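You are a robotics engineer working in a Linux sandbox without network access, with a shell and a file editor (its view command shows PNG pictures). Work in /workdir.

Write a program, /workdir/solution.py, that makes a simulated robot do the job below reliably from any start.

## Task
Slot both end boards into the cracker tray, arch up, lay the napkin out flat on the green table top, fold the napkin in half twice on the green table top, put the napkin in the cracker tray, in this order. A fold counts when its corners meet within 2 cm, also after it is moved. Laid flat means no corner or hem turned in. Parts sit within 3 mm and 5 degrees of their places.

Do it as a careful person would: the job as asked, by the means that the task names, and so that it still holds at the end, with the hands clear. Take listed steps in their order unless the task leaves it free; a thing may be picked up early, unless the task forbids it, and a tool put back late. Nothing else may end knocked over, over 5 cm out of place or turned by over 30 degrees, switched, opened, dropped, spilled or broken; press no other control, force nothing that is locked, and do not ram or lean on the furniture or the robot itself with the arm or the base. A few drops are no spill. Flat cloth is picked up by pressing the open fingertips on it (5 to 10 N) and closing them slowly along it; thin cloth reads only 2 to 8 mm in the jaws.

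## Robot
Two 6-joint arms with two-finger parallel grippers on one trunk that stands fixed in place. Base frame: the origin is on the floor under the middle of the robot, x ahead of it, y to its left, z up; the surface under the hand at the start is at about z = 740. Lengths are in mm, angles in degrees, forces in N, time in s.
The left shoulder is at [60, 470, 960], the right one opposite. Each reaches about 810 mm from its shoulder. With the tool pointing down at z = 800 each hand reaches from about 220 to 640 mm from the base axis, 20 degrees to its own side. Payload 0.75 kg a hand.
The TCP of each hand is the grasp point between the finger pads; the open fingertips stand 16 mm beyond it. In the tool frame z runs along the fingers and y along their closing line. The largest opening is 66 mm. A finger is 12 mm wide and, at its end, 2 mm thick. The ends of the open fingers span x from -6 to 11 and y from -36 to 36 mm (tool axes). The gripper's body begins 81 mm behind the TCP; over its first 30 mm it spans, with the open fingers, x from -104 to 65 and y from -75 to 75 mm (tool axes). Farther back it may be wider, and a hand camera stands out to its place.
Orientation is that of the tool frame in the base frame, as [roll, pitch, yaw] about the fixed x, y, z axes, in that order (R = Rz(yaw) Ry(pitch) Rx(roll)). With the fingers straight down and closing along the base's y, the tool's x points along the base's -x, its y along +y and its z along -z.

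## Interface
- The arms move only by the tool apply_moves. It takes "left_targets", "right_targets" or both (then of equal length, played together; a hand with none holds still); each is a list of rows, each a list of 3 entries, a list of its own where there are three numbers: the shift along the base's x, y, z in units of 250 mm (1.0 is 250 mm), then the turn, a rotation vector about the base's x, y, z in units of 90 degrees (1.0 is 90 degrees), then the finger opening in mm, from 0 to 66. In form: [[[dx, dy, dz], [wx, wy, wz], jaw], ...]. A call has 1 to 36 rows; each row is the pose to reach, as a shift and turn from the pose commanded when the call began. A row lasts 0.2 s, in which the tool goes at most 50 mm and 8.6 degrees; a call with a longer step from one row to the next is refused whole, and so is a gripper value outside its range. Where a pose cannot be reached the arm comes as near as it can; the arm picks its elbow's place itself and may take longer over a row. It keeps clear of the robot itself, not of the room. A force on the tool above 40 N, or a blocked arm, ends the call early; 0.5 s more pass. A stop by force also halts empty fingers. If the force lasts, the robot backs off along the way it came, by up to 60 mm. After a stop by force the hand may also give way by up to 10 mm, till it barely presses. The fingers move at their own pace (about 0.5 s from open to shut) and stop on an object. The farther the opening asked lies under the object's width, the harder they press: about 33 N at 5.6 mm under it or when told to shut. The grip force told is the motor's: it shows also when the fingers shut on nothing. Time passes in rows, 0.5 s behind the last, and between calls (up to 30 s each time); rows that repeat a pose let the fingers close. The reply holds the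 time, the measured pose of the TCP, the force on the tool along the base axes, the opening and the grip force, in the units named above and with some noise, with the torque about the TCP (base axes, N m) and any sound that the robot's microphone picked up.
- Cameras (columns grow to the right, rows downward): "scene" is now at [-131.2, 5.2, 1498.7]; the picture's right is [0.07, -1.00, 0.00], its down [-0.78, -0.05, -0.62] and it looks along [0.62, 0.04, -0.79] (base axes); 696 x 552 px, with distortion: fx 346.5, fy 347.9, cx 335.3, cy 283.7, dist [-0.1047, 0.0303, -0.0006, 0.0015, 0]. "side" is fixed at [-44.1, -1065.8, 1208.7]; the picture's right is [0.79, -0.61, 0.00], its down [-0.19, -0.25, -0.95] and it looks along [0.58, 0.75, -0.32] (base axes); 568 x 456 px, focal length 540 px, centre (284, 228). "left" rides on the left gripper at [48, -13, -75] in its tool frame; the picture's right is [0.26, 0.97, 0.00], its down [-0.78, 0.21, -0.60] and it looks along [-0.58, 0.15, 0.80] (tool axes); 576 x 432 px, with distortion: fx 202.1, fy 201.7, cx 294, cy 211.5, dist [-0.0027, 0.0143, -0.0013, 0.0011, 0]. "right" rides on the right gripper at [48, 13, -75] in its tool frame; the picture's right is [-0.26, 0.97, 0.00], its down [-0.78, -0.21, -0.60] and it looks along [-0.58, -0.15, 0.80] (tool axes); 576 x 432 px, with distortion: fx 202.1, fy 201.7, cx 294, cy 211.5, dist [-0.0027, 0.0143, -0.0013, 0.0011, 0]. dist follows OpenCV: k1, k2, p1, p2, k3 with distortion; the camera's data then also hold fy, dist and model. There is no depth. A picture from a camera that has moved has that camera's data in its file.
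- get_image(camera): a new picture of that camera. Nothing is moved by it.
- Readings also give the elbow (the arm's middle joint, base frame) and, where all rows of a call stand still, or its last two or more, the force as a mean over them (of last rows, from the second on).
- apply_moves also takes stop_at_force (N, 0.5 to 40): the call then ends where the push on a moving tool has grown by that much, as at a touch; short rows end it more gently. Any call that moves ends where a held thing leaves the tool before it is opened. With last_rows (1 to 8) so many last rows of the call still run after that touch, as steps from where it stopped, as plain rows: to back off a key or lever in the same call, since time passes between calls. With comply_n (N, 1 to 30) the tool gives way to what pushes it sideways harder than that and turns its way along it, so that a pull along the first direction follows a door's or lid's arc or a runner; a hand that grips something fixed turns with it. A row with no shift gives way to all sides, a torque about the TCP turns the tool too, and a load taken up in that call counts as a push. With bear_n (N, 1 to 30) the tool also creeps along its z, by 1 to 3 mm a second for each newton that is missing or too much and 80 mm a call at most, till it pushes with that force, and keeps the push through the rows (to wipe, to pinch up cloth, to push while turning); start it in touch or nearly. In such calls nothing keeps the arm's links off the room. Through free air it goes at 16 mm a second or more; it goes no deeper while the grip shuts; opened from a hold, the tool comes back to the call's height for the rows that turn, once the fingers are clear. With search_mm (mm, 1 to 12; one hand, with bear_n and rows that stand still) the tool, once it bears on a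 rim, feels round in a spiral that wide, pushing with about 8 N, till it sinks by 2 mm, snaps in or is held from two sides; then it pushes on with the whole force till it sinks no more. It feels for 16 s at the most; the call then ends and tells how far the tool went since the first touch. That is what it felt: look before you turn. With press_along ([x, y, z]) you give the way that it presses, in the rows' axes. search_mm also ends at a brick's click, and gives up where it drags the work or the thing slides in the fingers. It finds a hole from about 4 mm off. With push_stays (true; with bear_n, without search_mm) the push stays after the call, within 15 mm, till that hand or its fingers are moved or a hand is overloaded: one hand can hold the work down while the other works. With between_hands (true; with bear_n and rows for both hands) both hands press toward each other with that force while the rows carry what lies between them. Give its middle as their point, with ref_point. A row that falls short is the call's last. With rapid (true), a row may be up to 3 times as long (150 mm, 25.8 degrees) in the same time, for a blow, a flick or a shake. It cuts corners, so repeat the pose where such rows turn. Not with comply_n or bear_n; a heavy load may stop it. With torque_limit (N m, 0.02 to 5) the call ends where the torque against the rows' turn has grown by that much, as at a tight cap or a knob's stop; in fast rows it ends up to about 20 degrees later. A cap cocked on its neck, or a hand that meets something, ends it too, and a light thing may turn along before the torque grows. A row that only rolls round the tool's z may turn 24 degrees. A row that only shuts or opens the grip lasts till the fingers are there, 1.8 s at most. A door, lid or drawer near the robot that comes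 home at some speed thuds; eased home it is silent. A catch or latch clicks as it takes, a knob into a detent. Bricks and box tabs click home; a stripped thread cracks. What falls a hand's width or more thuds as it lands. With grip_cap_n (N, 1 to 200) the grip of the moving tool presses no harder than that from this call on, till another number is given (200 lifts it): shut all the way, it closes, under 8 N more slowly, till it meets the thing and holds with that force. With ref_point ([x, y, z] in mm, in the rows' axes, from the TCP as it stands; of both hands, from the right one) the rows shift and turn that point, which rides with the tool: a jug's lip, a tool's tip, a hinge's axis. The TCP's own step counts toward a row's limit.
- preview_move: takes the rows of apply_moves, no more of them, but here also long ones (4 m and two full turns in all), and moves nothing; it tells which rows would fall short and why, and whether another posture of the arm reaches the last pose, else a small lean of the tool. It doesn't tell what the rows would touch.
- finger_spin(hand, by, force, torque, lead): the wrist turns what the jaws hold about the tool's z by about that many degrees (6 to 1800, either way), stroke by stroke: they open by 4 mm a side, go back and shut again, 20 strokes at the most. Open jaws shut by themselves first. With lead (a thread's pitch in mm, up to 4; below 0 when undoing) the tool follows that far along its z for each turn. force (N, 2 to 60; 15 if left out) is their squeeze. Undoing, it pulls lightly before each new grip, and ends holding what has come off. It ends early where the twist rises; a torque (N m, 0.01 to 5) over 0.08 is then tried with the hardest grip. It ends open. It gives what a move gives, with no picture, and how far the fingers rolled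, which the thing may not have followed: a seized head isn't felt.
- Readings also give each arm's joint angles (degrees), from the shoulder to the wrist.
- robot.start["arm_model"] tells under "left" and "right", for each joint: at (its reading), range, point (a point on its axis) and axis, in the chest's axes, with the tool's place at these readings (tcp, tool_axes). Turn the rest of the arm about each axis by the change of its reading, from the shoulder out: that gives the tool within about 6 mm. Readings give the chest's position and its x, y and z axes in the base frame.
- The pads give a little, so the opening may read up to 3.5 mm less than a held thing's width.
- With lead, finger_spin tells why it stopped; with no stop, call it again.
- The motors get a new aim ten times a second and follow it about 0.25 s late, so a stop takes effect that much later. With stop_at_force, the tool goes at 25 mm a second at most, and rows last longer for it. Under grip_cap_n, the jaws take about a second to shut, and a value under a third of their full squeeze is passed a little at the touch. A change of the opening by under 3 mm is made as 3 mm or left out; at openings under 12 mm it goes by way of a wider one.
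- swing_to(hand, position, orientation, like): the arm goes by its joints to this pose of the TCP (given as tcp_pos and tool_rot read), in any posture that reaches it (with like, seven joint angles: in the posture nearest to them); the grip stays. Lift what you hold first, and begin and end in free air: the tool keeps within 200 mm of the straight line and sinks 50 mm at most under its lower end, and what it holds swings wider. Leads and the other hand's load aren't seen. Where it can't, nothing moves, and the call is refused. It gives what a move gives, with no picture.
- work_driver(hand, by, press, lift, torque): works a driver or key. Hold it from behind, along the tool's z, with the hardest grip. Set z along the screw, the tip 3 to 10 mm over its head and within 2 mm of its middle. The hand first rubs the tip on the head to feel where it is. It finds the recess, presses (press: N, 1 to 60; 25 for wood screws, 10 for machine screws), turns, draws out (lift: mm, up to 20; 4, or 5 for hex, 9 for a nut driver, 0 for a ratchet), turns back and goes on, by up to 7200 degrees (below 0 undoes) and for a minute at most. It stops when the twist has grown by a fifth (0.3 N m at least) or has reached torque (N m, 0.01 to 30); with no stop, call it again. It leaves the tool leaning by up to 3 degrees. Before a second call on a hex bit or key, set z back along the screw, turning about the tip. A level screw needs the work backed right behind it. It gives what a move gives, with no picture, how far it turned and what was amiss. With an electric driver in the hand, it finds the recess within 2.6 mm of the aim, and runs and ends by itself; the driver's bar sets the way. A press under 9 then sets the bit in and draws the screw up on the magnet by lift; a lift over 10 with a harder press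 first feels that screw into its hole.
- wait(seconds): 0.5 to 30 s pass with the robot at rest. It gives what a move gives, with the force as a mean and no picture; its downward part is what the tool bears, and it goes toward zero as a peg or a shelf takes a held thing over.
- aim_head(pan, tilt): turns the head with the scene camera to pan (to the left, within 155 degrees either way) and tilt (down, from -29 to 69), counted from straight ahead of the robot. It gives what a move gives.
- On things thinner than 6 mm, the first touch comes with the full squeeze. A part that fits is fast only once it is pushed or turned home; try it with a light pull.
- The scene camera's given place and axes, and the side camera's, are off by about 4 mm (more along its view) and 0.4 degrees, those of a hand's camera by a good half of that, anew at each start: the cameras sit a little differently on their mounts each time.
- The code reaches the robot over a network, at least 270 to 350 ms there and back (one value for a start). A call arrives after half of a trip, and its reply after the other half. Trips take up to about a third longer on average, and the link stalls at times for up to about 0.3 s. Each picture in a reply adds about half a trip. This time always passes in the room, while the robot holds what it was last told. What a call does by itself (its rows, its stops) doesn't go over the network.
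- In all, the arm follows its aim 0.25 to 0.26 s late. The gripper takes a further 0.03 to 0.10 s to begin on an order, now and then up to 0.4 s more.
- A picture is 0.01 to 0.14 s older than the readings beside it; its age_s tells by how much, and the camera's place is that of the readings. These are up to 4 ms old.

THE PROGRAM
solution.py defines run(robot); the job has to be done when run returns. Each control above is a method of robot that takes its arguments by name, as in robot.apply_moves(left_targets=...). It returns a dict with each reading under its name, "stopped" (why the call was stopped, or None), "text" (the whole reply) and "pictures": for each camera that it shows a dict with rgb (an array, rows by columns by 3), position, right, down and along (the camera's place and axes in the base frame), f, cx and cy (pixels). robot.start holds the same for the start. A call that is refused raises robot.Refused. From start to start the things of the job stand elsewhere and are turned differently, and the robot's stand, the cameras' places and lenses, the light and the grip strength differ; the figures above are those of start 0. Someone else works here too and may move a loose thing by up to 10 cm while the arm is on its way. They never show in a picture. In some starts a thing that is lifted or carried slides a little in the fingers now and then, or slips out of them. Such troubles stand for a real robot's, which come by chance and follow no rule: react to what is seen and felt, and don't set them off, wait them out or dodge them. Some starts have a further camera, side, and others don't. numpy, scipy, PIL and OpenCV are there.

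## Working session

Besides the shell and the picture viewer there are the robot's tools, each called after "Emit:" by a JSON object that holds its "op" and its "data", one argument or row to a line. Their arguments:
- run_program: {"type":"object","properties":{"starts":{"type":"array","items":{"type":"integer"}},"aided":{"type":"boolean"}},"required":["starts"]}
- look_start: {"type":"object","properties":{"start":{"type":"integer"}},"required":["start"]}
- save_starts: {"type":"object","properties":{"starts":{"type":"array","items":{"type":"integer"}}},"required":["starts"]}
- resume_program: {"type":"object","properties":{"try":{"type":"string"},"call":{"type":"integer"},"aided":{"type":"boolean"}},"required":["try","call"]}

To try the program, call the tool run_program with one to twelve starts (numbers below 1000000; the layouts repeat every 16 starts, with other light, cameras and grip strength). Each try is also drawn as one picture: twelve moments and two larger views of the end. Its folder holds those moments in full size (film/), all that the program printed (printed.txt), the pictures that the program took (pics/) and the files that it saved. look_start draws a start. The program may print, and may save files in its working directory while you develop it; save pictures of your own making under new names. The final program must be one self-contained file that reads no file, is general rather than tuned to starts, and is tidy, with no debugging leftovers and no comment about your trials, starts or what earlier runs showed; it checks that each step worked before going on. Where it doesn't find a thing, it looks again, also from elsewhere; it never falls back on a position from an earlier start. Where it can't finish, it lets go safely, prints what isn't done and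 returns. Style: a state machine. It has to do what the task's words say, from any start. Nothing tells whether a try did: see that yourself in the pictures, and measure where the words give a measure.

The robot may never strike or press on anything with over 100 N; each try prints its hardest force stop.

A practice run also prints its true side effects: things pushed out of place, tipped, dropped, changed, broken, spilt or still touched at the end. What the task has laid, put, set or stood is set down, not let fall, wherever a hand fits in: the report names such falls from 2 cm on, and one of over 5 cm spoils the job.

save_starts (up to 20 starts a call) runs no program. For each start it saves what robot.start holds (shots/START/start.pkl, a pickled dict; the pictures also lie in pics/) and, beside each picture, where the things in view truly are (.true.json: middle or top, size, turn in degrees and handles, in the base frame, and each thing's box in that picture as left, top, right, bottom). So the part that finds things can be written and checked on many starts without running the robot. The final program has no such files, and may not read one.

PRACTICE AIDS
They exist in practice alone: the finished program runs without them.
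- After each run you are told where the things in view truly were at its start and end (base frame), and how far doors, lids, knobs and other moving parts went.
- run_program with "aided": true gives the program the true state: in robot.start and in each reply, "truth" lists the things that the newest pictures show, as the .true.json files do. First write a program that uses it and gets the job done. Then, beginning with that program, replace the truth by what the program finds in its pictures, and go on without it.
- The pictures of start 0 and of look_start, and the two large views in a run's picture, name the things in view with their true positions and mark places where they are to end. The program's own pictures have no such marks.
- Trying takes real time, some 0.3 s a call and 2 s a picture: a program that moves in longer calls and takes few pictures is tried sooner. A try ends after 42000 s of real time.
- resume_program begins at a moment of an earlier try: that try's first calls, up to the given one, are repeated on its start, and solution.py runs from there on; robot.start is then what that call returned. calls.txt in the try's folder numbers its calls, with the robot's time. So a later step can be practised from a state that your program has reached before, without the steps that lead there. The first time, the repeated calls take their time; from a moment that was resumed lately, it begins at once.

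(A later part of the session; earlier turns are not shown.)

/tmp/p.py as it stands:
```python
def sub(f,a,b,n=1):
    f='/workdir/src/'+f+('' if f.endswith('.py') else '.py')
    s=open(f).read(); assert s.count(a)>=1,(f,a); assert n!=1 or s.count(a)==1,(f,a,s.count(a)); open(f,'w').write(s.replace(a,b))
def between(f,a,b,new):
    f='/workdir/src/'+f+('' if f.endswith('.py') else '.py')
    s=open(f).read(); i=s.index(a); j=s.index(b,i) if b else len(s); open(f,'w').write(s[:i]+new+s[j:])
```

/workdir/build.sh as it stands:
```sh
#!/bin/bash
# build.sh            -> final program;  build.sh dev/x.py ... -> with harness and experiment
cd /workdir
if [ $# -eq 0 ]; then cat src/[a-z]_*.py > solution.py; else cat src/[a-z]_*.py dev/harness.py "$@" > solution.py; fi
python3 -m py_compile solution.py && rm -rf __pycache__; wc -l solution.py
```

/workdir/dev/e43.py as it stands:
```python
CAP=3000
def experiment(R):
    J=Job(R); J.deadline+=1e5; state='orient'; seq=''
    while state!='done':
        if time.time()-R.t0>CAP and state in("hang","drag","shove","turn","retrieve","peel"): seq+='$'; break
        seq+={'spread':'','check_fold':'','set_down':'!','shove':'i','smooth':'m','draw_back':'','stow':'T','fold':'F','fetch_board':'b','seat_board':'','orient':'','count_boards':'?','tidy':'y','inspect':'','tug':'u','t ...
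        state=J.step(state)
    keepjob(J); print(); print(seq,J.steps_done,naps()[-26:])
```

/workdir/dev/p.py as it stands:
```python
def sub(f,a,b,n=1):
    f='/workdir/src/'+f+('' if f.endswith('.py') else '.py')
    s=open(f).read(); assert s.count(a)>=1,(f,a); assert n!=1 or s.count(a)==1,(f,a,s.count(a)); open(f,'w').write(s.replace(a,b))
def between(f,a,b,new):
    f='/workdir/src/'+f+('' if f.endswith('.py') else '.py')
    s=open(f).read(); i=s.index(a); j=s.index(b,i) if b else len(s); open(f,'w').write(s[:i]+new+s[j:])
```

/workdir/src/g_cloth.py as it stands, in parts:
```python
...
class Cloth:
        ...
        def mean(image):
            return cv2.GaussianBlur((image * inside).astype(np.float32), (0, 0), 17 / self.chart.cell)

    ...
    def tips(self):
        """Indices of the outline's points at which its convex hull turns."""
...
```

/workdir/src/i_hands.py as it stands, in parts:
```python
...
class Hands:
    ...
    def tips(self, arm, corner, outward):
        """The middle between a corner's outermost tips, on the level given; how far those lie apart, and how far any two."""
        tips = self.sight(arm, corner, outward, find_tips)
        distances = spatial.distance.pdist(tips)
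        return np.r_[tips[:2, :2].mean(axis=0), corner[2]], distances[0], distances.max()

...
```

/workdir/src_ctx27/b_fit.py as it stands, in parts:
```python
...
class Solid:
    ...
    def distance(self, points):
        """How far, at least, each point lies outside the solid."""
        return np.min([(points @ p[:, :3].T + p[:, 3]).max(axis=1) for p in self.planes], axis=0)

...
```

```bash
cd /workdir/dev; python3 - <<'E'
from p import *
sub('i_hands','''        distances = spatial.distance.pdist(tips)
        return np.r_[tips[:2, :2].mean(axis=0), corner[2]], distances[0], distances.max()''','''        width, *to_top = spatial.distance.pdist(tips)
        return np.r_[tips[:2, :2].mean(axis=0), corner[2]], width, max([width - 2, *to_top])''')
E
cd ..; ./build.sh dev/trace.py dev/e43.py; cd dev; python3 dry4.py | cut -c1-250; cd ..; cp -r src src_096
```

```text
3139 solution.py
orient; spread; turn bias; spread; fold; check fold; aim; check fold; aim; check fold; aim; check fold; gather; check fold; iron; check fold; iron; check fold; gather; check fold; stow; inspect; The napkin is not all in the tray; laying it out again.
spread; peel; spread; hang; draw back; calls 166 sim 360 real 11

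 111 lines; ['[11 t28 r6] lay end [350. 194.] line 90 travel [-1.  0.] run 225', '[159 t341 r11] lay end [230. 158.] line 90 travel [-1.  0.] run 385  l [265. 307.] yaw -91 lean 0 r [265.   9.] yaw -90 lean 0']
```

Emit:
{"op": "run_program", "data": {
  "starts": [120,121,122,123,124,125,126,127,128,129,130,131],
  "aided": true
}}

```text
start 120: the program ran to its end; ended at 1419 s after 593 calls; force stops 0; side effects: none; picture: runs/096_start120/film.png
truly, at the start (base frame, mm): cracker tray middle [374.0, -252.0, 761.0], turned -87.0 degrees; end board middle [619.0, -223.0, 775.0], turned -91.0 degrees; end board middle [663.0, -223.0, 775.0], turned -91.0 degrees; napkin middle [383.0, 425.0, 758.0], its own corners [[342.0, 457.0, 741.0], [292.0, 379.0, 748.0], [485.0, 420.0, 741.0], [444.0, 556.0, 741.0]], 27% lying open; green table top top [545.0, 90.0, 740.0], turned -90.0 degrees; cracker tray top [374.0, -252.0, 748.0], turned -87.0 degrees; pineapple pulp bundle middle [315.0, -690.0, 763.0], turned -90.0 degrees; small saucer middle [315.0, -690.0, 748.0], turned -90.0 degrees; juice glass middle [295.0, -805.0, 765.0], turned -90.0 degrees; wooden piston middle [350.0, -585.0, 763.0], turned -90.0 degrees; perforated sleeve middle [485.0, -615.0, 775.0], turned -90.0 degrees; juice pan middle [469.0, -765.0, 753.0], turned -90.0 degrees; press frame middle [422.0, -990.0, 858.0], turned -90.0 degrees
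truly, at the end (base frame, mm): cracker tray middle [362.0, -245.0, 761.0], turned -85.0 degrees; end board middle [247.0, -254.0, 777.0], turned -85.0 degrees; end board middle [479.0, -236.0, 777.0], turned -85.0 degrees; napkin middle [355.0, -260.0, 752.0], its own corners [[406.0, -152.0, 750.0], [404.0, -152.0, 749.0], [408.0, -161.0, 754.0], [407.0, -164.0, 751.0]], 25% lying open; green table top top [545.0, 90.0, 740.0], turned -90.0 degrees; cracker tray top [362.0, -245.0, 748.0], turned -85.0 degrees; wooden piston middle [350.0, -585.0, 763.0], turned -90.0 degrees; pineapple pulp bundle middle [315.0, -690.0, 763.0], turned -90.0 degrees; small saucer middle [315.0, -690.0, 748.0], turned -90.0 degrees; perforated sleeve middle [485.0, -615.0, 775.0], turned -90.0 degrees; juice glass middle [295.0, -805.0, 765.0], turned -90.0 degrees
orient; fetch board; seat board; fetch board; seat board; spread; drag; spread; hang; setback: Setback('the napkin slipped from the fingers')
set down; spread; peel; spread; drag; spread; hang; spread; hang; setback: Setback('the napkin slipped from the fingers')
set down; spread; hang; spread; shove; draw back; spread; fold; check fold; aim; check fold; aim; check fold; aim; check fold; gather; check fold; iron; check fold; iron; check fold; aim; check fold; gather; check fold; stow; inspect; tidy; The napkin's corners have come apart; laying it out again.
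spread; retrieve; set down; spread; peel; spread; drag; spread; hang; spread; shove; draw back; spread; smooth; spread; shove; draw back; spread; fold; check fold; aim; check fold; aim; check fold; aim; check fold; gather; check fold; iron; check fold; iron; check fold; gather; check fold; stow; inspect; tidy; 
bbdh!pdhh!hiFaaagIIagTyr!pdhimiFaaagIIgTy 4 0.25 d [ 2  4 10 11 12 13]
calls 593 sim 1419 real 2546

start 121: the program ran to its end; ended at 653 s after 281 calls; force stops 0; side effects: none; picture: runs/096_start121/film.png
truly, at the start (base frame, mm): cracker tray middle [362.0, -301.0, 761.0], turned -89.0 degrees; end board middle [583.0, -216.0, 775.0], turned -77.0 degrees; end board middle [626.0, -206.0, 775.0], turned -77.0 degrees; napkin middle [403.0, 327.0, 756.0], its own corners [[345.0, 357.0, 740.0], [303.0, 263.0, 741.0], [500.0, 318.0, 741.0], [441.0, 462.0, 741.0]], 33% lying open; green table top top [545.0, 40.0, 740.0], turned -90.0 degrees; cracker tray top [362.0, -301.0, 748.0], turned -89.0 degrees; board rack middle [605.0, -211.0, 749.0], turned -77.0 degrees; leaflet middle [786.0, 54.0, 873.0], turned -87.0 degrees
truly, at the end (base frame, mm): cracker tray middle [356.0, -300.0, 761.0], turned -89.0 degrees; end board middle [241.0, -301.0, 777.0], turned -89.0 degrees; end board middle [472.0, -298.0, 777.0], turned -89.0 degrees; napkin middle [343.0, -313.0, 751.0], its own corners [[421.0, -220.0, 750.0], [423.0, -233.0, 751.0], [417.0, -233.0, 752.0], [417.0, -220.0, 749.0]], 25% lying open; green table top top [545.0, 40.0, 740.0], turned -90.0 degrees; cracker tray top [356.0, -300.0, 748.0], turned -89.0 degrees; wooden piston middle [350.0, -635.0, 763.0], turned -90.0 degrees; pineapple pulp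 bundle middle [315.0, -740.0, 763.0], turned -90.0 degrees; perforated sleeve middle [485.0, -665.0, 775.0], turned -90.0 degrees; small saucer middle [315.0, -740.0, 748.0], turned -90.0 degrees
orient; fetch board; seat board; setback: Setback('the board did not go into its slot')
count boards; seat board; fetch board; seat board; spread; drag; spread; hang; spread; turn; spread; shove; draw back; spread; smooth; spread; turn bias; spread; shove; draw back; spread; fold; check fold; aim; check fold; aim; check fold; aim; check fold; gather; check fold; iron; check fold; iron; check fold; gather; check fold; stow; inspect; tidy; 
b?bdhtimBiFaaagIIgTy 4 0.25 d [ 4  6 13 13 14 14]
calls 281 sim 653 real 1051

start 122: the program ran to its end; ended at 1098 s after 438 calls; force stops 0; side effects: none; picture: runs/096_start122/film.png
truly, at the start (base frame, mm): cracker tray middle [358.0, -330.0, 761.0], turned -94.0 degrees; end board middle [549.0, -142.0, 775.0], turned -101.0 degrees; end board middle [592.0, -151.0, 775.0], turned -101.0 degrees; napkin middle [368.0, 307.0, 759.0], its own corners [[337.0, 347.0, 741.0], [260.0, 296.0, 741.0], [458.0, 227.0, 741.0], [481.0, 399.0, 762.0]], 30% lying open; green table top top [545.0, 40.0, 740.0], turned -90.0 degrees; cracker tray top [358.0, -330.0, 748.0], turned -94.0 degrees; pineapple pulp bundle middle [315.0, -740.0, 763.0], turned -90.0 degrees; small saucer middle [315.0, -740.0, 748.0], turned -90.0 degrees; wooden piston middle [350.0, -635.0, 763.0], turned -90.0 degrees; perforated sleeve middle [485.0, -665.0, 775.0], turned -90.0 degrees; juice glass middle [295.0, -855.0, 765.0], turned -90.0 degrees; juice pan middle [469.0, -815.0, 753.0], turned -90.0 degrees; press frame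 middle [422.0, -1040.0, 858.0], turned -90.0 degrees; leaflet middle [734.0, 78.0, 873.0], turned -91.0 degrees; board rack middle [570.0, -147.0, 749.0], turned -101.0 degrees
truly, at the end (base frame, mm): cracker tray middle [356.0, -330.0, 761.0], turned -94.0 degrees; end board middle [241.0, -322.0, 777.0], turned -94.0 degrees; end board middle [471.0, -338.0, 777.0], turned -94.0 degrees; napkin middle [336.0, -338.0, 752.0], its own corners [[419.0, -260.0, 752.0], [416.0, -260.0, 751.0], [427.0, -263.0, 749.0], [425.0, -262.0, 749.0]], 25% lying open; green table top top [545.0, 40.0, 740.0], turned -90.0 degrees; cracker tray top [356.0, -330.0, 748.0], turned -94.0 degrees; wooden piston middle [350.0, -635.0, 763.0], turned -90.0 degrees; pineapple pulp bundle middle [315.0, -740.0, 763.0], turned -90.0 degrees; perforated sleeve middle [485.0, -665.0, 775.0], turned -90.0 degrees; small saucer middle [315.0, -740.0, 748.0], turned -90.0 degrees
orient; fetch board; seat board; fetch board; seat board; spread; drag; spread; hang; spread; turn; spread; shove; draw back; spread; turn bias; spread; shove; draw back; spread; fold; check fold; The napkin does not lie neatly folded; laying it out again.
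spread; drag; spread; hang; spread; peel; spread; drag; spread; hang; spread; hang; spread; turn; spread; shove; draw back; spread; turn bias; spread; shove; draw back; spread; turn bias; spread; shove; draw back; spread; fold; check fold; aim; check fold; aim; check fold; aim; check fold; aim; check fold; gather; check fold; iron; check fold; iron; check fold; gather; check fold; stow; inspect; tidy; 
bbdhtiBiFdhpdhhtiBiBiFaaaagIIgTy 4 0.25 d [ 2  3  7  9  9 12]
calls 438 sim 1098 real 1942

start 123: the program ran to its end; ended at 621 s after 261 calls; force stops 0; side effects: none; picture: runs/096_start123/film.png
truly, at the start (base frame, mm): cracker tray middle [401.0, -270.0, 761.0], turned -93.0 degrees; end board middle [621.0, -233.0, 775.0], turned -120.0 degrees; end board middle [659.0, -255.0, 775.0], turned -120.0 degrees; napkin middle [452.0, 397.0, 756.0], its own corners [[399.0, 450.0, 740.0], [339.0, 370.0, 744.0], [544.0, 354.0, 741.0], [484.0, 511.0, 741.0]], 33% lying open; green table top top [595.0, 90.0, 740.0], turned -90.0 degrees; cracker tray top [401.0, -270.0, 748.0], turned -93.0 degrees; pineapple pulp bundle middle [365.0, -690.0, 763.0], turned -90.0 degrees; juice glass middle [345.0, -805.0, 765.0], turned -90.0 degrees; small saucer middle [365.0, -690.0, 748.0], turned -90.0 degrees; juice pan middle [519.0, -765.0, 753.0], turned -90.0 degrees; perforated sleeve middle [535.0, -615.0, 775.0], turned -90.0 degrees; wooden piston middle [400.0, -585.0, 763.0], turned -90.0 degrees; press frame middle [472.0, -990.0, 858.0], turned -90.0 degrees; leaflet middle [767.0, 119.0, 873.0], turned -99.0 degrees
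truly, at the end (base frame, mm): cracker tray middle [402.0, -269.0, 761.0], turned -93.0 degrees; end board middle [286.0, -261.0, 777.0], turned -94.0 degrees; end board middle [517.0, -275.0, 777.0], turned -93.0 degrees; napkin middle [415.0, -281.0, 753.0], its own corners [[347.0, -183.0, 750.0], [358.0, -183.0, 751.0], [353.0, -185.0, 751.0], [347.0, -187.0, 749.0]], 25% lying open; green table top top [595.0, 90.0, 740.0], turned -90.0 degrees; cracker tray top [402.0, -269.0, 748.0], turned -93.0 degrees; wooden piston middle [400.0, -585.0, 763.0], turned -90.0 degrees; pineapple pulp bundle middle [365.0, -690.0, 763.0], turned -90.0 degrees; small saucer middle [365.0, -690.0, 748.0], turned -90.0 degrees; perforated sleeve middle [535.0, -615.0, 775.0], turned -90.0 degrees; juice glass middle [345.0, -805.0, 765.0], turned -90.0 degrees
orient; fetch board; seat board; fetch board; seat board; spread; drag; spread; hang; spread; turn; spread; shove; draw back; spread; turn bias; spread; shove; draw back; spread; fold; check fold; aim; check fold; aim; check fold; aim; check fold; gather; check fold; iron; check fold; iron; check fold; gather; check fold; stow; inspect; tidy; 
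bbdhtiBiFaaagIIgTy 4 0.25 d [ 4  5  6  7 11 12]
calls 261 sim 621 real 997

start 124: the program ran to its end; ended at 622 s after 259 calls; force stops 0; side effects: none; picture: runs/096_start124/film.png
truly, at the start (base frame, mm): cracker tray middle [409.0, -300.0, 761.0], turned -98.0 degrees; end board middle [644.0, -271.0, 775.0], turned -124.0 degrees; end board middle [681.0, -296.0, 775.0], turned -124.0 degrees; napkin middle [437.0, 291.0, 757.0], its own corners [[389.0, 340.0, 740.0], [327.0, 268.0, 742.0], [538.0, 235.0, 741.0], [494.0, 418.0, 741.0]], 33% lying open; green table top top [595.0, 40.0, 740.0], turned -90.0 degrees; cracker tray top [409.0, -300.0, 748.0], turned -98.0 degrees; pineapple pulp bundle middle [365.0, -740.0, 763.0], turned -90.0 degrees; small saucer middle [365.0, -740.0, 748.0], turned -90.0 degrees; wooden piston middle [400.0, -635.0, 763.0], turned -90.0 degrees; juice glass middle [345.0, -855.0, 765.0], turned -90.0 degrees; perforated sleeve middle [535.0, -665.0, 775.0], turned -90.0 degrees; juice pan middle [519.0, -815.0, 753.0], turned -90.0 degrees; press frame middle [472.0, -1040.0, 858.0], turned -90.0 degrees
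truly, at the end (base frame, mm): cracker tray middle [414.0, -298.0, 761.0], turned -98.0 degrees; end board middle [299.0, -282.0, 777.0], turned -98.0 degrees; end board middle [528.0, -313.0, 777.0], turned -98.0 degrees; napkin middle [430.0, -312.0, 752.0], its own corners [[359.0, -220.0, 750.0], [367.0, -211.0, 750.0], [366.0, -214.0, 756.0], [361.0, -221.0, 749.0]], 25% lying open; green table top top [595.0, 40.0, 740.0], turned -90.0 degrees; cracker tray top [414.0, -298.0, 748.0], turned -98.0 degrees; wooden piston middle [400.0, -635.0, 763.0], turned -90.0 degrees; pineapple pulp bundle middle [365.0, -740.0, 763.0], turned -90.0 degrees; small saucer middle [365.0, -740.0, 748.0], turned -90.0 degrees; perforated sleeve middle [535.0, -665.0, 775.0], turned -90.0 degrees
orient; fetch board; seat board; fetch board; seat board; spread; drag; spread; hang; spread; turn; spread; shove; draw back; spread; turn bias; spread; shove; draw back; spread; fold; check fold; aim; check fold; aim; check fold; aim; check fold; gather; check fold; iron; check fold; iron; check fold; gather; check fold; stow; inspect; tidy; 
bbdhtiBiFaaagIIgTy 4 0.25 d [ 2  7 11 11 12 12]
calls 259 sim 622 real 1002

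start 125: the program ran to its end; ended at 306 s after 140 calls; force stops 0; side effects: none; picture: runs/096_start125/film.png
truly, at the start (base frame, mm): cracker tray middle [363.0, -240.0, 761.0], turned -93.0 degrees; end board middle [573.0, -130.0, 775.0], turned -118.0 degrees; end board middle [612.0, -151.0, 775.0], turned -118.0 degrees; napkin middle [368.0, 427.0, 761.0], its own corners [[323.0, 471.0, 741.0], [273.0, 386.0, 748.0], [477.0, 423.0, 741.0], [433.0, 533.0, 741.0]], 24% lying open; green table top top [545.0, 90.0, 740.0], turned -90.0 degrees; cracker tray top [363.0, -240.0, 748.0], turned -93.0 degrees; pineapple pulp bundle middle [315.0, -690.0, 763.0], turned -90.0 degrees; small saucer middle [315.0, -690.0, 748.0], turned -90.0 degrees; wooden piston middle [350.0, -585.0, 763.0], turned -90.0 degrees; perforated sleeve middle [485.0, -615.0, 775.0], turned -90.0 degrees; juice glass middle [295.0, -805.0, 765.0], turned -90.0 degrees; juice pan middle [469.0, -765.0, 753.0], turned -90.0 degrees; press frame middle [422.0, -990.0, 858.0], turned -90.0 degrees
truly, at the end (base frame, mm): cracker tray middle [316.0, -200.0, 761.0], turned -97.0 degrees; end board middle [407.0, -6.0, 794.0], turned 91.0 degrees; end board middle [613.0, -153.0, 775.0], turned -117.0 degrees; napkin middle [368.0, 427.0, 761.0], its own corners [[323.0, 471.0, 741.0], [273.0, 386.0, 748.0], [477.0, 423.0, 741.0], [433.0, 533.0, 741.0]], 24% lying open; green table top top [545.0, 90.0, 740.0], turned -90.0 degrees; cracker tray top [316.0, -200.0, 748.0], turned -97.0 degrees; wooden piston middle [350.0, -585.0, 763.0], turned -90.0 degrees; pineapple pulp bundle middle [315.0, -690.0, 763.0], turned -90.0 degrees; small saucer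 middle [315.0, -690.0, 748.0], turned -90.0 degrees; perforated sleeve middle [485.0, -615.0, 775.0], turned -90.0 degrees; juice glass middle [295.0, -805.0, 765.0], turned -90.0 degrees
orient; fetch board; seat board; setback: Setback('the right arm did not arrive')
count boards; find board; pass board; setback: Setback('the right arm did not arrive')
count boards; find board; pass board; take back; setback: Setback('the board is out of reach')
count boards; take back; setback: Setback('the board is out of reach')
count boards; take back; setback: Setback('the board is out of reach')
count boards; take back; setback: Setback('the board is out of reach')
count boards; take back; setback: Setback('the board is out of reach')
count boards; take back; setback: Setback('the board is out of reach')
count boards; give up; 
b?fp?fpt?t?t?t?t?t?tg 0  [ 99 118 126 161 207 217]
calls 140 sim 306 real 244

start 126: the program ran to its end; ended at 833 s after 352 calls; force stops 0; side effects: none; picture: runs/096_start126/film.png
truly, at the start (base frame, mm): cracker tray middle [420.0, -298.0, 761.0], turned -83.0 degrees; end board middle [648.0, -266.0, 775.0], turned -74.0 degrees; end board middle [690.0, -254.0, 775.0], turned -74.0 degrees; napkin middle [459.0, 288.0, 760.0], its own corners [[442.0, 351.0, 741.0], [354.0, 302.0, 744.0], [549.0, 203.0, 741.0], [567.0, 363.0, 741.0]], 26% lying open; green table top top [595.0, 40.0, 740.0], turned -90.0 degrees; cracker tray top [420.0, -298.0, 748.0], turned -83.0 degrees; pineapple pulp bundle middle [365.0, -740.0, 763.0], turned -90.0 degrees; small saucer middle [365.0, -740.0, 748.0], turned -90.0 degrees; juice glass middle [345.0, -855.0, 765.0], turned -90.0 degrees; wooden piston middle [400.0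, -635.0, 763.0], turned -90.0 degrees; perforated sleeve middle [535.0, -665.0, 775.0], turned -90.0 degrees; juice pan middle [519.0, -815.0, 753.0], turned -90.0 degrees
truly, at the end (base frame, mm): cracker tray middle [422.0, -297.0, 761.0], turned -85.0 degrees; end board middle [306.0, -306.0, 777.0], turned -85.0 degrees; end board middle [537.0, -287.0, 777.0], turned -85.0 degrees; napkin middle [406.0, -302.0, 752.0], its own corners [[451.0, -206.0, 750.0], [453.0, -206.0, 750.0], [453.0, -209.0, 764.0], [453.0, -204.0, 749.0]], 25% lying open; green table top top [595.0, 40.0, 740.0], turned -90.0 degrees; cracker tray top [422.0, -297.0, 748.0], turned -85.0 degrees; wooden piston middle [400.0, -635.0, 763.0], turned -90.0 degrees; pineapple pulp bundle middle [365.0, -740.0, 763.0], turned -90.0 degrees; small saucer middle [365.0, -740.0, 748.0], turned -90.0 degrees; perforated sleeve middle [535.0, -665.0, 775.0], turned -90.0 degrees
orient; fetch board; seat board; fetch board; seat board; spread; drag; spread; hang; spread; hang; spread; shove; draw back; spread; shove; draw back; spread; hang; spread; shove; draw back; spread; smooth; spread; fold; check fold; aim; check fold; aim; check fold; aim; check fold; gather; check fold; iron; check fold; aim; check fold; iron; check fold; gather; check fold; stow; inspect; tidy; 
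bbdhhiihimFaaagIaIgTy 4 0.25 d [ 2  2  3 14 14 16]
calls 352 sim 833 real 1451

start 127: the program ran to its end; ended at 1396 s after 533 calls; force stops 0; side effects: none; picture: runs/096_start127/film.png
truly, at the start (base frame, mm): cracker tray middle [360.0, -174.0, 761.0], turned -93.0 degrees; end board middle [586.0, -141.0, 775.0], turned -76.0 degrees; end board middle [629.0, -130.0, 775.0], turned -76.0 degrees; napkin middle [421.0, 405.0, 757.0], its own corners [[385.0, 453.0, 741.0], [315.0, 373.0, 741.0], [524.0, 367.0, 741.0], [532.0, 509.0, 745.0]], 30% lying open; green table top top [545.0, 90.0, 740.0], turned -90.0 degrees; cracker tray top [360.0, -174.0, 748.0], turned -93.0 degrees; pineapple pulp bundle middle [315.0, -690.0, 763.0], turned -90.0 degrees; perforated sleeve middle [485.0, -615.0, 775.0], turned -90.0 degrees; small saucer middle [315.0, -690.0, 748.0], turned -90.0 degrees; wooden piston middle [350.0, -585.0, 763.0], turned -90.0 degrees; juice glass middle [295.0, -805.0, 765.0], turned -90.0 degrees; juice pan middle [469.0, -765.0, 753.0], turned -90.0 degrees; press frame middle [422.0, -990.0, 858.0], turned -90.0 degrees
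truly, at the end (base frame, mm): cracker tray middle [361.0, -168.0, 761.0], turned -94.0 degrees; end board middle [246.0, -159.0, 777.0], turned 86.0 degrees; end board middle [477.0, -176.0, 777.0], turned -94.0 degrees; napkin middle [347.0, -174.0, 752.0], its own corners [[423.0, -93.0, 756.0], [426.0, -95.0, 753.0], [426.0, -87.0, 754.0], [426.0, -86.0, 753.0]], 25% lying open; green table top top [545.0, 90.0, 740.0], turned -90.0 degrees; cracker tray top [361.0, -168.0, 748.0], turned -94.0 degrees; wooden piston middle [350.0, -585.0, 763.0], turned -90.0 degrees; pineapple pulp bundle middle [315.0, -690.0, 763.0], turned -90.0 degrees; small saucer middle [315.0, -690.0, 748.0], turned -90.0 degrees; perforated sleeve middle [485.0, -615.0, 775.0], turned -90.0 degrees; juice glass middle [295.0, -805.0, 765.0], turned -90.0 degrees
orient; fetch board; seat board; fetch board; seat board; spread; drag; spread; hang; spread; hang; setback: Setback('there is no room to lay the napkin out')
set down; spread; peel; spread; drag; spread; hang; spread; hang; spread; shove; draw back; tug; spread; fold; check fold; aim; check fold; The napkin does not lie neatly folded; laying it out again.
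spread; peel; spread; hang; spread; hang; spread; turn; spread; shove; hang; spread; shove; draw back; tug; spread; turn bias; spread; shove; hang; spread; hang; spread; shove; draw back; tug; spread; smooth; spread; turn bias; spread; shove; draw back; tug; spread; fold; check fold; aim; check fold; aim; check fold; aim; check fold; gather; check fold; iron; check fold; iron; check fold; gather; check fold; stow; inspect; tidy; 
bbdhh!pdhhiuFaphhtihiuBihhiumBiuFaaagIIgTy 4  open 0.25 d [1 5 7 8 8 9]
calls 533 sim 1396 real 2507

start 128: the program ran to its end; ended at 691 s after 288 calls; force stops 0; side effects: none; picture: runs/096_start128/film.png
truly, at the start (base frame, mm): cracker tray middle [418.0, -350.0, 761.0], turned -8.0 degrees; end board middle [612.0, -293.0, 775.0], turned -100.0 degrees; end board middle [655.0, -301.0, 775.0], turned -100.0 degrees; napkin middle [425.0, 376.0, 759.0], its own corners [[376.0, 390.0, 740.0], [350.0, 308.0, 741.0], [526.0, 376.0, 741.0], [437.0, 501.0, 741.0]], 28% lying open; green table top top [595.0, 40.0, 740.0], turned -90.0 degrees; cracker tray top [418.0, -350.0, 748.0], turned -8.0 degrees; pineapple pulp bundle middle [365.0, -740.0, 763.0], turned -90.0 degrees; small saucer middle [365.0, -740.0, 748.0], turned -90.0 degrees; juice glass middle [345.0, -855.0, 765.0], turned -90.0 degrees; wooden piston middle [400.0, -635.0, 763.0], turned -90.0 degrees; perforated sleeve middle [535.0, -665.0, 775.0], turned -90.0 degrees; juice pan middle [519.0, -815.0, 753.0], turned -90.0 degrees; press frame middle [472.0, -1040.0, 858.0], turned -90.0 degrees
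truly, at the end (base frame, mm): cracker tray middle [415.0, -354.0, 761.0], turned -9.0 degrees; end board middle [395.0, -467.0, 777.0], turned -9.0 degrees; end board middle [434.0, -239.0, 777.0], turned -9.0 degrees; napkin middle [425.0, -375.0, 752.0], its own corners [[351.0, -282.0, 750.0], [363.0, -279.0, 752.0], [352.0, -290.0, 752.0], [350.0, -283.0, 749.0]], 25% lying open; green table top top [595.0, 40.0, 740.0], turned -90.0 degrees; cracker tray top [415.0, -354.0, 748.0], turned -9.0 degrees; wooden piston middle [400.0, -635.0, 763.0], turned -90.0 degrees; pineapple pulp bundle middle [365.0, -740.0, 763.0], turned -90.0 degrees; small saucer middle [365.0, -740.0, 748.0], turned -90.0 degrees; perforated sleeve middle [535.0, -665.0, 775.0], turned -90.0 degrees
orient; fetch board; seat board; fetch board; seat board; spread; drag; spread; hang; spread; turn; spread; shove; draw back; spread; hang; spread; hang; spread; shove; draw back; spread; turn bias; spread; fold; check fold; aim; check fold; aim; check fold; aim; check fold; gather; check fold; iron; check fold; iron; check fold; gather; check fold; stow; inspect; tidy; 
bbdhtihhiBFaaagIIgTy 4 0.25 d [ 2  8  8 13 14 16]
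calls 288 sim 691 real 1240

start 129: the program ran to its end; ended at 1035 s after 408 calls; force stops 0; side effects: none; picture: runs/096_start129/film.png
truly, at the start (base frame, mm): cracker tray middle [449.0, -191.0, 761.0], turned -166.0 degrees; end board middle [701.0, -272.0, 775.0], turned -118.0 degrees; end board middle [740.0, -292.0, 775.0], turned -118.0 degrees; napkin middle [422.0, 370.0, 758.0], its own corners [[381.0, 408.0, 741.0], [324.0, 338.0, 741.0], [523.0, 322.0, 741.0], [490.0, 478.0, 741.0]], 28% lying open; green table top top [645.0, 40.0, 740.0], turned -90.0 degrees; cracker tray top [449.0, -191.0, 748.0], turned -166.0 degrees; pineapple pulp bundle middle [415.0, -740.0, 763.0], turned -90.0 degrees; small saucer middle [415.0, -740.0, 748.0], turned -90.0 degrees; juice glass middle [395.0, -855.0, 765.0], turned -90.0 degrees; wooden piston middle [450.0, -635.0, 763.0], turned -90.0 degrees; perforated sleeve middle [585.0, -665.0, 775.0], turned -90.0 degrees; juice pan middle [569.0, -815.0, 753.0], turned -90.0 degrees
truly, at the end (base frame, mm): cracker tray middle [451.0, -197.0, 761.0], turned -165.0 degrees; end board middle [421.0, -84.0, 777.0], turned -165.0 degrees; end board middle [481.0, -308.0, 777.0], turned 15.0 degrees; napkin middle [456.0, -211.0, 753.0], its own corners [[522.0, -94.0, 749.0], [503.0, -124.0, 749.0], [508.0, -124.0, 749.0], [543.0, -129.0, 757.0]], 28% lying open; green table top top [645.0, 40.0, 740.0], turned -90.0 degrees; cracker tray top [451.0, -197.0, 748.0], turned -165.0 degrees; wooden piston middle [450.0, -635.0, 763.0], turned -90.0 degrees; pineapple pulp bundle middle [415.0, -740.0, 763.0], turned -90.0 degrees; small saucer middle [415.0, -740.0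, 748.0], turned -90.0 degrees
orient; fetch board; seat board; fetch board; seat board; spread; drag; spread; hang; spread; hang; spread; hang; draw back; tug; spread; turn; spread; shove; draw back; tug; spread; turn; spread; shove; draw back; tug; spread; turn bias; spread; shove; draw back; tug; spread; turn bias; spread; shove; draw back; tug; spread; fold; check fold; aim; check fold; aim; check fold; aim; check fold; gather; check fold; iron; check fold; aim; check fold; iron; check fold; gather; check fold; stow; aim; check fold; stow; aim; check fold; stow; inspect; tidy; 
bbdhhhutiutiuBiuBiuFaaagIaIgTaTaTy 4 0.28 d [ 5 33 36 36 41 42]
calls 408 sim 1035 real 1539

start 130: the program ran to its end; ended at 1083 s after 434 calls; force stops 0; side effects: none; picture: runs/096_start130/film.png
truly, at the start (base frame, mm): cracker tray middle [420.0, -344.0, 761.0], turned 176.0 degrees; end board middle [635.0, -310.0, 775.0], turned -120.0 degrees; end board middle [673.0, -332.0, 775.0], turned -120.0 degrees; napkin middle [454.0, 333.0, 758.0], its own corners [[426.0, 385.0, 741.0], [341.0, 343.0, 741.0], [533.0, 252.0, 741.0], [528.0, 413.0, 743.0]], 29% lying open; green table top top [595.0, 40.0, 740.0], turned -90.0 degrees; cracker tray top [420.0, -344.0, 748.0], turned 176.0 degrees; pineapple pulp bundle middle [365.0, -740.0, 763.0], turned -90.0 degrees; small saucer middle [365.0, -740.0, 748.0], turned -90.0 degrees; juice glass middle [345.0, -855.0, 765.0], turned -90.0 degrees; wooden piston middle [400.0, -635.0, 763.0], turned -90.0 degrees; perforated sleeve middle [535.0, -665.0, 775.0], turned -90.0 degrees; juice pan middle [519.0, -815.0, 753.0], turned -90.0 degrees; press frame middle [472.0, -1040.0, 858.0], turned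 -90.0 degrees; leaflet middle [723.0, 115.0, 873.0], turned -78.0 degrees
truly, at the end (base frame, mm): cracker tray middle [417.0, -348.0, 761.0], turned 176.0 degrees; end board middle [407.0, -463.0, 777.0], turned -4.0 degrees; end board middle [427.0, -232.0, 777.0], turned -4.0 degrees; napkin middle [431.0, -353.0, 751.0], its own corners [[359.0, -260.0, 754.0], [366.0, -260.0, 759.0], [361.0, -268.0, 756.0], [361.0, -258.0, 754.0]], 25% lying open; green table top top [595.0, 40.0, 740.0], turned -90.0 degrees; cracker tray top [417.0, -348.0, 748.0], turned 176.0 degrees; wooden piston middle [400.0, -635.0, 763.0], turned -90.0 degrees; pineapple pulp bundle middle [365.0, -740.0, 763.0], turned -90.0 degrees; small saucer middle [365.0, -740.0, 748.0], turned -90.0 degrees; perforated sleeve middle [535.0, -665.0, 775.0], turned -90.0 degrees
orient; fetch board; seat board; fetch board; seat board; spread; drag; spread; hang; spread; peel; spread; drag; spread; hang; spread; hang; spread; hang; spread; shove; draw back; spread; turn; spread; shove; draw back; spread; smooth; spread; hang; spread; shove; draw back; spread; smooth; spread; turn bias; spread; shove; draw back; spread; turn bias; spread; shove; draw back; spread; fold; check fold; aim; check fold; aim; check fold; aim; check fold; gather; check fold; iron; check fold; iron; check fold; gather; check fold; stow; inspect; tidy; 
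bbdhpdhhhitimhimBiBiFaaagIIgTy 4 0.25 d [ 3  7  8  9 10 10]
calls 434 sim 1083 real 1997

start 131: the program ran to its end; ended at 620 s after 267 calls; force stops 0; side effects: none; picture: runs/096_start131/film.png
truly, at the start (base frame, mm): cracker tray middle [424.0, -257.0, 761.0], turned -95.0 degrees; end board middle [646.0, -157.0, 775.0], turned -86.0 degrees; end board middle [690.0, -154.0, 775.0], turned -86.0 degrees; napkin middle [503.0, 404.0, 756.0], its own corners [[455.0, 439.0, 740.0], [428.0, 331.0, 741.0], [617.0, 362.0, 741.0], [581.0, 530.0, 741.0]], 32% lying open; green table top top [595.0, 90.0, 740.0], turned -90.0 degrees; cracker tray top [424.0, -257.0, 748.0], turned -95.0 degrees; pineapple pulp bundle middle [365.0, -690.0, 763.0], turned -90.0 degrees; small saucer middle [365.0, -690.0, 748.0], turned -90.0 degrees; juice glass middle [345.0, -805.0, 765.0], turned -90.0 degrees; wooden piston middle [400.0, -585.0, 763.0], turned -90.0 degrees; perforated sleeve middle [535.0, -615.0, 775.0], turned -90.0 degrees; juice pan middle [519.0, -765.0, 753.0], turned -90.0 degrees; press frame middle [472.0, -990.0, 858.0], turned -90.0 degrees
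truly, at the end (base frame, mm): cracker tray middle [427.0, -255.0, 761.0], turned -94.0 degrees; end board middle [311.0, -246.0, 777.0], turned -94.0 degrees; end board middle [542.0, -263.0, 777.0], turned -94.0 degrees; napkin middle [437.0, -266.0, 752.0], its own corners [[372.0, -171.0, 749.0], [373.0, -168.0, 750.0], [370.0, -172.0, 751.0], [370.0, -173.0, 749.0]], 24% lying open; green table top top [595.0, 90.0, 740.0], turned -90.0 degrees; cracker tray top [427.0, -255.0, 748.0], turned -94.0 degrees; wooden piston middle [400.0, -585.0, 763.0], turned -90.0 degrees; pineapple pulp bundle middle [365.0, -690.0, 763.0], turned -90.0 degrees; small saucer middle [365.0, -690.0, 748.0], turned -90.0 degrees; perforated sleeve middle [535.0, -615.0, 775.0], turned -90.0 degrees; juice glass middle [345.0, -805.0, 765.0], turned -90.0 degrees
orient; fetch board; seat board; fetch board; seat board; spread; drag; spread; hang; spread; turn; spread; shove; draw back; spread; turn bias; spread; shove; draw back; spread; fold; check fold; aim; check fold; aim; check fold; aim; check fold; gather; check fold; iron; check fold; iron; check fold; gather; check fold; stow; inspect; tidy; 
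bbdhtiBiFaaagIIgTy 4  open 0.24 d [2 3 3 3 5 6]
calls 267 sim 619 real 1007
```

```bash
cd /workdir
cd dev; python3 g3.py 096; cut -c1-330 ../runs/096_start125/dev.txt | head -70
```

```text
120.0 o +4 |   0,6    -1,-2    9,2  | -80  -1,6    -1,-2    7,3  | -76  -1,6    -3,-2    3,1  | -59  -1,6    -3,-1    3,1  |G  -1,6    -3,-1    3,1  |G  -1,5    -3,-2    4,0  |G  -1,5    -4,-3    2,-1 | -17  -0,5    -4,-3   -5,-2 |G  -0,5    -4,-3   -5,-2 |TRAY  -3,4    -7,-2   -2,-4 
120.1 o +3 |  -0,6     2,-9   16,-3 | -63  -1,6    -1,-7    7,-1 | -79  -2,6    -0,-7    7,-1 | -86  -2,6    -2,-7    5,-2 |G  -2,6    -2,-7    5,-2 |G  -3,6    -2,-7    7,-3 |G  -2,6    -1,-7   -0,-4 |G  -2,6    -1,-7   -0,-4 |TRAY  -4,3   -10,-8   -9,-9 
121.0 o +0 |   2,5    -4,-0    6,-1 | -81   3,5    -4,-1    5,-1 | -89   2,6    -5,-0   -0,-2 | -49   1,5    -6,-2   -1,-3 |G   1,5    -6,-2   -1,-3 |G   2,5    -6,-0    6,-2 |G   1,5    -6,-1    0,-4 |G   1,5    -6,-1    0,-4 |TRAY  -3,3   -13,-6   -8,-10
122.0 o+10 | -22,-3   51,-14  52,-6 
122.1 o +2 |   2,3    20,-8   20,-1 | -72   2,2    17,-7    7,-3 | -79   2,3    16,-6    7,-3 | -63   2,3    15,-7    6,-2 | -24   1,2    15,-7    6,-3 |G   1,2    15,-7    6,-3 |G   2,3    16,-6    8,-1 |G   1,2    13,-7    6,-2 |G   1,2    13,-7    6,-2 |TRAY  -2,1     7,-6    5,-3 
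123.0 o +8 |  -4,8    -9,3    -3,10 | -69  -4,7   -11,4   -10,7  | -80  -5,7   -11,4   -11,8  | -73  -6,8   -13,4   -16,5  |G  -6,8   -13,4   -16,5  |G  -5,7   -13,3   -11,4  |G  -4,7   -13,3   -10,4  |G  -4,7   -13,3   -10,4  |TRAY  -2,3   -11,-3   -6,-2 
124.0 o -1 |   6,4    -4,7    11,6  | -57   6,4    -5,6     5,7  | -77   5,4    -6,7     3,8  | -79   5,3    -6,7     1,8  |G   5,3    -6,7     1,8  |G   5,3    -6,5     1,7  |G   3,3    -9,5    -6,7  |G   3,3    -9,5    -6,7  |TRAY   1,2   -11,4    -8,3  
126.0 o+10 |  -5,7     0,-5   11,3  | -70  -5,6    -3,-5    6,1  | -96  -6,6    -5,-5    4,1  | -35  -6,6    -6,-4    1,0  |G  -6,6    -6,-4    1,0  |G  -6,6    -6,-5    5,-0 | -31  -6,7    -6,-5    4,0  |G  -7,7    -6,-5    1,-0 |G  -7,7    -6,-5    1,-0 |TRAY  -8,5    -8,-2   -2,-1 
127.0 o+28 |  -9,32   41,9     1,10 | -70  -7,32   41,9    -7,8  
127.1 o -2 |   2,-1    6,-6   13,1  | -72   2,-0    4,-5    4,-1 | -80   2,-1    3,-6    4,-1 | -88   2,-1    2,-6    3,-1 |G   2,-1    2,-6    3,-1 |G   2,-1    3,-6    8,-1 |G   2,-1    1,-5    5,-1 |G   2,-1    1,-5    5,-1 |TRAY  -1,-1   -6,-7   -2,-7 
128.0 o +1 |   4,4    -5,2     8,5  |-114   4,3    -6,2     3,5  | -75   4,3    -7,3     2,6  | -37   3,3    -7,2     1,6  |G   3,3    -7,2     1,6  |G   4,3    -6,2    10,3  |G   3,3    -6,3     4,3  |G   3,3    -6,3     4,3  |TRAY  -1,0   -13,-5    3,-7 
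129.0 o -2 |   2,1    -9,-11  12,12 | -94   1,1   -10,-6   12,14 | -96   0,1   -10,-6   14,13 | -26   1,0   -11,-6   13,13 |G   1,0   -11,-6   13,13 | +16   0,0   -12,-5   12,14 | -31   0,0   -13,-5   12,15 |G   0,0   -16,3     8,25 |G   0,0   -16,3     8,25 |G   0,1   -16,4     9,27 |G   0,1   -16,3     9,26 |TRAY  -4,2   -37,15   -2,35 
130.0 o +2 |  -1,2    -6,-1    4,1  |-103  -1,2    -7,-2   -2,1  | -98  -2,1    -8,-2   -3,-0 | -30  -1,1    -7,-2   -1,-1 |G  -1,1    -7,-2   -1,-1 |G  -2,1    -8,-2    6,0  |G  -2,2    -8,-1   -0,-1 |G  -2,2    -8,-1   -0,-1 |TRAY   3,-0   -3,-5    6,-8 
131.0 o +2 |  -1,4    -4,-1    4,3  | -82  -3,3    -4,-2    3,2  | -61  -3,3    -5,-1    3,3  | -72  -2,4    -5,-1    2,2  |G  -2,4    -5,-1    2,2  |G  -2,3    -8,-1    4,-1 |G  -2,4    -6,3     2,3  |G  -2,4    -6,3     2,3  |TRAY  -3,0    -5,2    -1,1  
[0 t0 r0] ===== orient
[16 t35 r27] calib 7 [ 356.9 -247.8  740. ] 86.11094085280946 [ 0.4 -0.3 -0.2 -4.2 -0.5 -2.2] [ 2.   0.2  0.  -7.3  2.  -2.6] [('crack', [363.0, -240.0, 761.0], -93.0, 0), ('end b', [573.0, -130.0, 775.0], -118.0, 0), ('end b', [612.0, -151.0, 775.0], -118.0, 0)]
[16 t35 r27] ===== fetch_board
[17 t35 r29] close on r [ 554. -166.] yaw -119 lean 0 [25.8 -0.  45. ]
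[20 t43 r34] watch [[85.0, 73.0, 84.0], [92.0, 81.0, 80.0]] drift [-0.  -0.2  0.5] [-0.2 -0.3 -0.1]
[20 t43 r34]    fit [([568.5, -138.8, 746.0], -118.8), ([587.9, -148.9, 740.0], -118.7), ([607.6, -159.7, 746.0], -118.8)] [] true [('crack', [363.0, -240.0, 761.0], -93.0, 0), ('end b', [573.0, -130.0, 775.0], -118.0, 0), ('end b', [612.0, -151.0, 775.0], -118.0, 0)]
[23 t49 r37] closed gap 9.3 [25.5  0.1 45.4] [('crack', [363.0, -240.0, 761.0], -93.0, 0), ('end b', [574.0, -130.0, 775.0], -118.0, 0), ('end b', [612.0, -151.0, 775.0], -118.0, 0)]
[23 t49 r37] took gap 9.3 F [3.3 0.6 4.4] [25.5  0.  45.4] [('crack', [363.0, -240.0, 761.0], -93.0, 0), ('end b', [574.0, -130.0, 775.0], -118.0, 0), ('end b', [612.0, -151.0, 775.0], -118.0, 0)]
[23 t49 r37] plan pull 0.0 0.0
[25 t52 r40] lifted 10.2 [('crack', [363.0, -240.0, 761.0], -93.0, 0), ('end b', [560.0, -155.0, 797.0], -119.0, 2), ('end b', [612.0, -151.0, 775.0], -118.0, 0)]
[25 t52 r40] ===== seat_board
[26 t53 r41]   stopped: stopped in row 1 (right hand): the held thing left the tool; the commanded pose is now the measured one
[26 t53 r41] SETBACK in seat the right arm did not arrive
[26 t53 r41] SETBACK in seat_board the right arm did not arrive
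[26 t53 r41] ===== count_boards
[30 t60 r46] ===== find_board
[31 t60 r47] spot [ 565. -179.  748.] yaw 70 tilt 0 [('crack', [363.0, -240.0, 761.0], -93.0, 0), ('end b', [570.0, -175.0, 773.0], -118.0, 54), ('end b', [616.0, -153.0, 775.0], -118.0, 10)]
[36 t72 r57] located [ 565. -183.  773.] yaw 61 tilt 54 [('crack', [363.0, -240.0, 761.0], -93.0, 0), ('end b', [570.0, -175.0, 773.0], -118.0, 54), ('end b', [616.0, -153.0, 775.0], -118.0, 10)]
[36 t72 r57] plan_picking True
[36 t72 r57] close on r [ 548. -213.] yaw 75 lean 51 askew [-47.5   9.4  29. ]
[40 t85 r65] watch [[100.0], [98.0]] drift [-1.2 -0.9 -0.9] [-0.3  0.3  0. ]
[40 t85 r65]    fit [([545.8, -171.3, 755.9], 61.3)] [] true [('crack', [363.0, -240.0, 761.0], -93.0, 0), ('end b', [570.0, -175.0, 773.0], -118.0, 54), ('end b', [616.0, -153.0, 775.0], -118.0, 10)]
[47 t94 r71] closed gap 57.3 [-49.7   7.6  30.2] [('crack', [363.0, -240.0, 761.0], -93.0, 0), ('end b', [572.0, -179.0, 773.0], -118.0, 56), ('end b', [618.0, -155.0, 775.0], -117.0, 12)]
[49 t98 r75] lifted 57.3 [('crack', [363.0, -240.0, 761.0], -93.0, 0), ('end b', [574.0, -179.0, 869.0], -118.0, 54), ('end b', [613.0, -153.0, 775.0], -117.0, 0)]
[49 t98 r75] ===== pass_board
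[51 t110 r85]   stopped: stopped in row 12 (right hand): the held thing left the tool; the commanded pose is now the measured one
[51 t110 r85] SETBACK in pass_on the right arm did not arrive
[51 t110 r85] SETBACK in pass_board the right arm did not arrive
[51 t110 r85] ===== count_boards
[55 t117 r90] ===== find_board
[56 t117 r91] spot [ 455. -321.  748.] yaw 80 tilt 0 [('crack', [316.0, -200.0, 761.0], -97.0, 0), ('end b', [480.0, -324.0, 745.0], 96.0, 90), ('end b', [613.0, -153.0, 775.0], -117.0, 0)]
[61 t128 r100] located [ 474. -331.  745.] yaw 96 tilt 89 [('crack', [316.0, -200.0, 761.0], -97.0, 0), ('end b', [480.0, -324.0, 745.0], 96.0, 90), ('end b', [613.0, -153.0, 775.0], -117.0, 0)]
[61 t128 r100] plan_picking True
[61 t128 r100] close on r [ 478. -369.] yaw 96 lean 1 [-42.2 -12.5  29. ]
[64 t137 r106] watch [[100.0], [92.0]] drift [-0.1 -0.3  0.6] [-0.1  0.   0.1]
[64 t137 r106]    fit [([502.7, -328.1, 742.9], 96.0)] [] true [('crack', [316.0, -200.0, 761.0], -97.0, 0), ('end b', [480.0, -324.0, 745.0], 96.0, 90), ('end b', [613.0, -153.0, 775.0], -117.0, 0)]
[71 t147 r111] closed gap 57.3 [-43.6 -12.9  32.8] [('crack', [316.0, -200.0, 761.0], -97.0, 0), ('end b', [477.0, -323.0, 745.0], 95.0, 90), ('end b', [613.0, -153.0, 775.0], -117.0, 0)]
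[73 t150 r113] lifted 57.3 [('crack', [316.0, -200.0, 761.0], -97.0, 0), ('end b', [483.0, -322.0, 869.0], 95.0, 91), ('end b', [613.0, -153.0, 775.0], -117.0, 0)]
[73 t150 r113] ===== pass_board
[77 t162 r123] passed 9.3 [-2.5  3.8  0. ] [-3.6 -3.5 -0.3]
[78 t162 r125] ===== take_back
[82 t175 r135] upright [398. -17. 912.] yaw 89 tilt 0 9.3
[87 t184 r144] located [399. -13. 915.] yaw 90 tilt 4 [('crack', [316.0, -200.0, 761.0], -97.0, 0), ('end b', [401.0, -5.0, 913.0], 91.0, 4), ('end b', [613.0, -153.0, 775.0], -117.0, 0)]
[87 t184 r144] SETBACK in take the board is out of reach
[87 t184 r144] SETBACK in take_back the board is out of reach
[87 t184 r144] ===== count_boards
[87 t184 r144] ===== take_back
[91 t194 r151] upright [404. -21. 919.] yaw 90 tilt 1 9.3
[96 t204 r161] located [405. -18. 923.] yaw 90 tilt 5 [('crack', [316.0, -200.0, 761.0], -97.0, 0), ('end b', [408.0, -11.0, 923.0], 90.0, 4), ('end b', [613.0, -153.0, 775.0], -117.0, 0)]
[96 t204 r161] SETBACK in take the board is out of reach
[96 t204 r161] SETBACK in take_back the board is out of reach
[96 t204 r161] ===== count_boards
[96 t204 r161] ===== take_back
[100 t213 r169] upright [399. -17. 909.] yaw 90 tilt 1 9.3
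[105 t223 r179] located [399. -14. 913.] yaw 90 tilt 3 [('crack', [316.0, -200.0, 761.0], -97.0, 0), ('end b', [401.0, -7.0, 912.0], 91.0, 3), ('end b', [613.0, -153.0, 775.0], -117.0, 0)]
[105 t223 r179] SETBACK in take the board is out of reach
[105 t223 r179] SETBACK in take_back the board is out of reach
[105 t223 r179] ===== count_boards
[105 t223 r179] ===== take_back
[109 t233 r185] upright [402. -23. 922.] yaw 90 tilt 1 9.3
[114 t242 r194] located [403. -20. 925.] yaw 90 tilt 4 [('crack', [316.0, -200.0, 761.0], -97.0, 0), ('end b', [406.0, -13.0, 925.0], 90.0, 4), ('end b', [613.0, -153.0, 775.0], -117.0, 0)]
[114 t242 r194] SETBACK in take the board is out of reach
[114 t242 r194] SETBACK in take_back the board is out of reach
[114 t242 r194] ===== count_boards
[114 t242 r194] ===== take_back
[118 t252 r202] upright [399. -19. 912.] yaw 90 tilt 0 9.3
[123 t262 r211] located [399. -15. 914.] yaw 90 tilt 3 [('crack', [316.0, -200.0, 761.0], -97.0, 0), ('end b', [402.0, -8.0, 912.0], 91.0, 3), ('end b', [613.0, -153.0, 775.0], -117.0, 0)]
[123 t262 r211] SETBACK in take the board is out of reach
[123 t262 r211] SETBACK in take_back the board is out of reach
[123 t262 r211] ===== count_boards
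```

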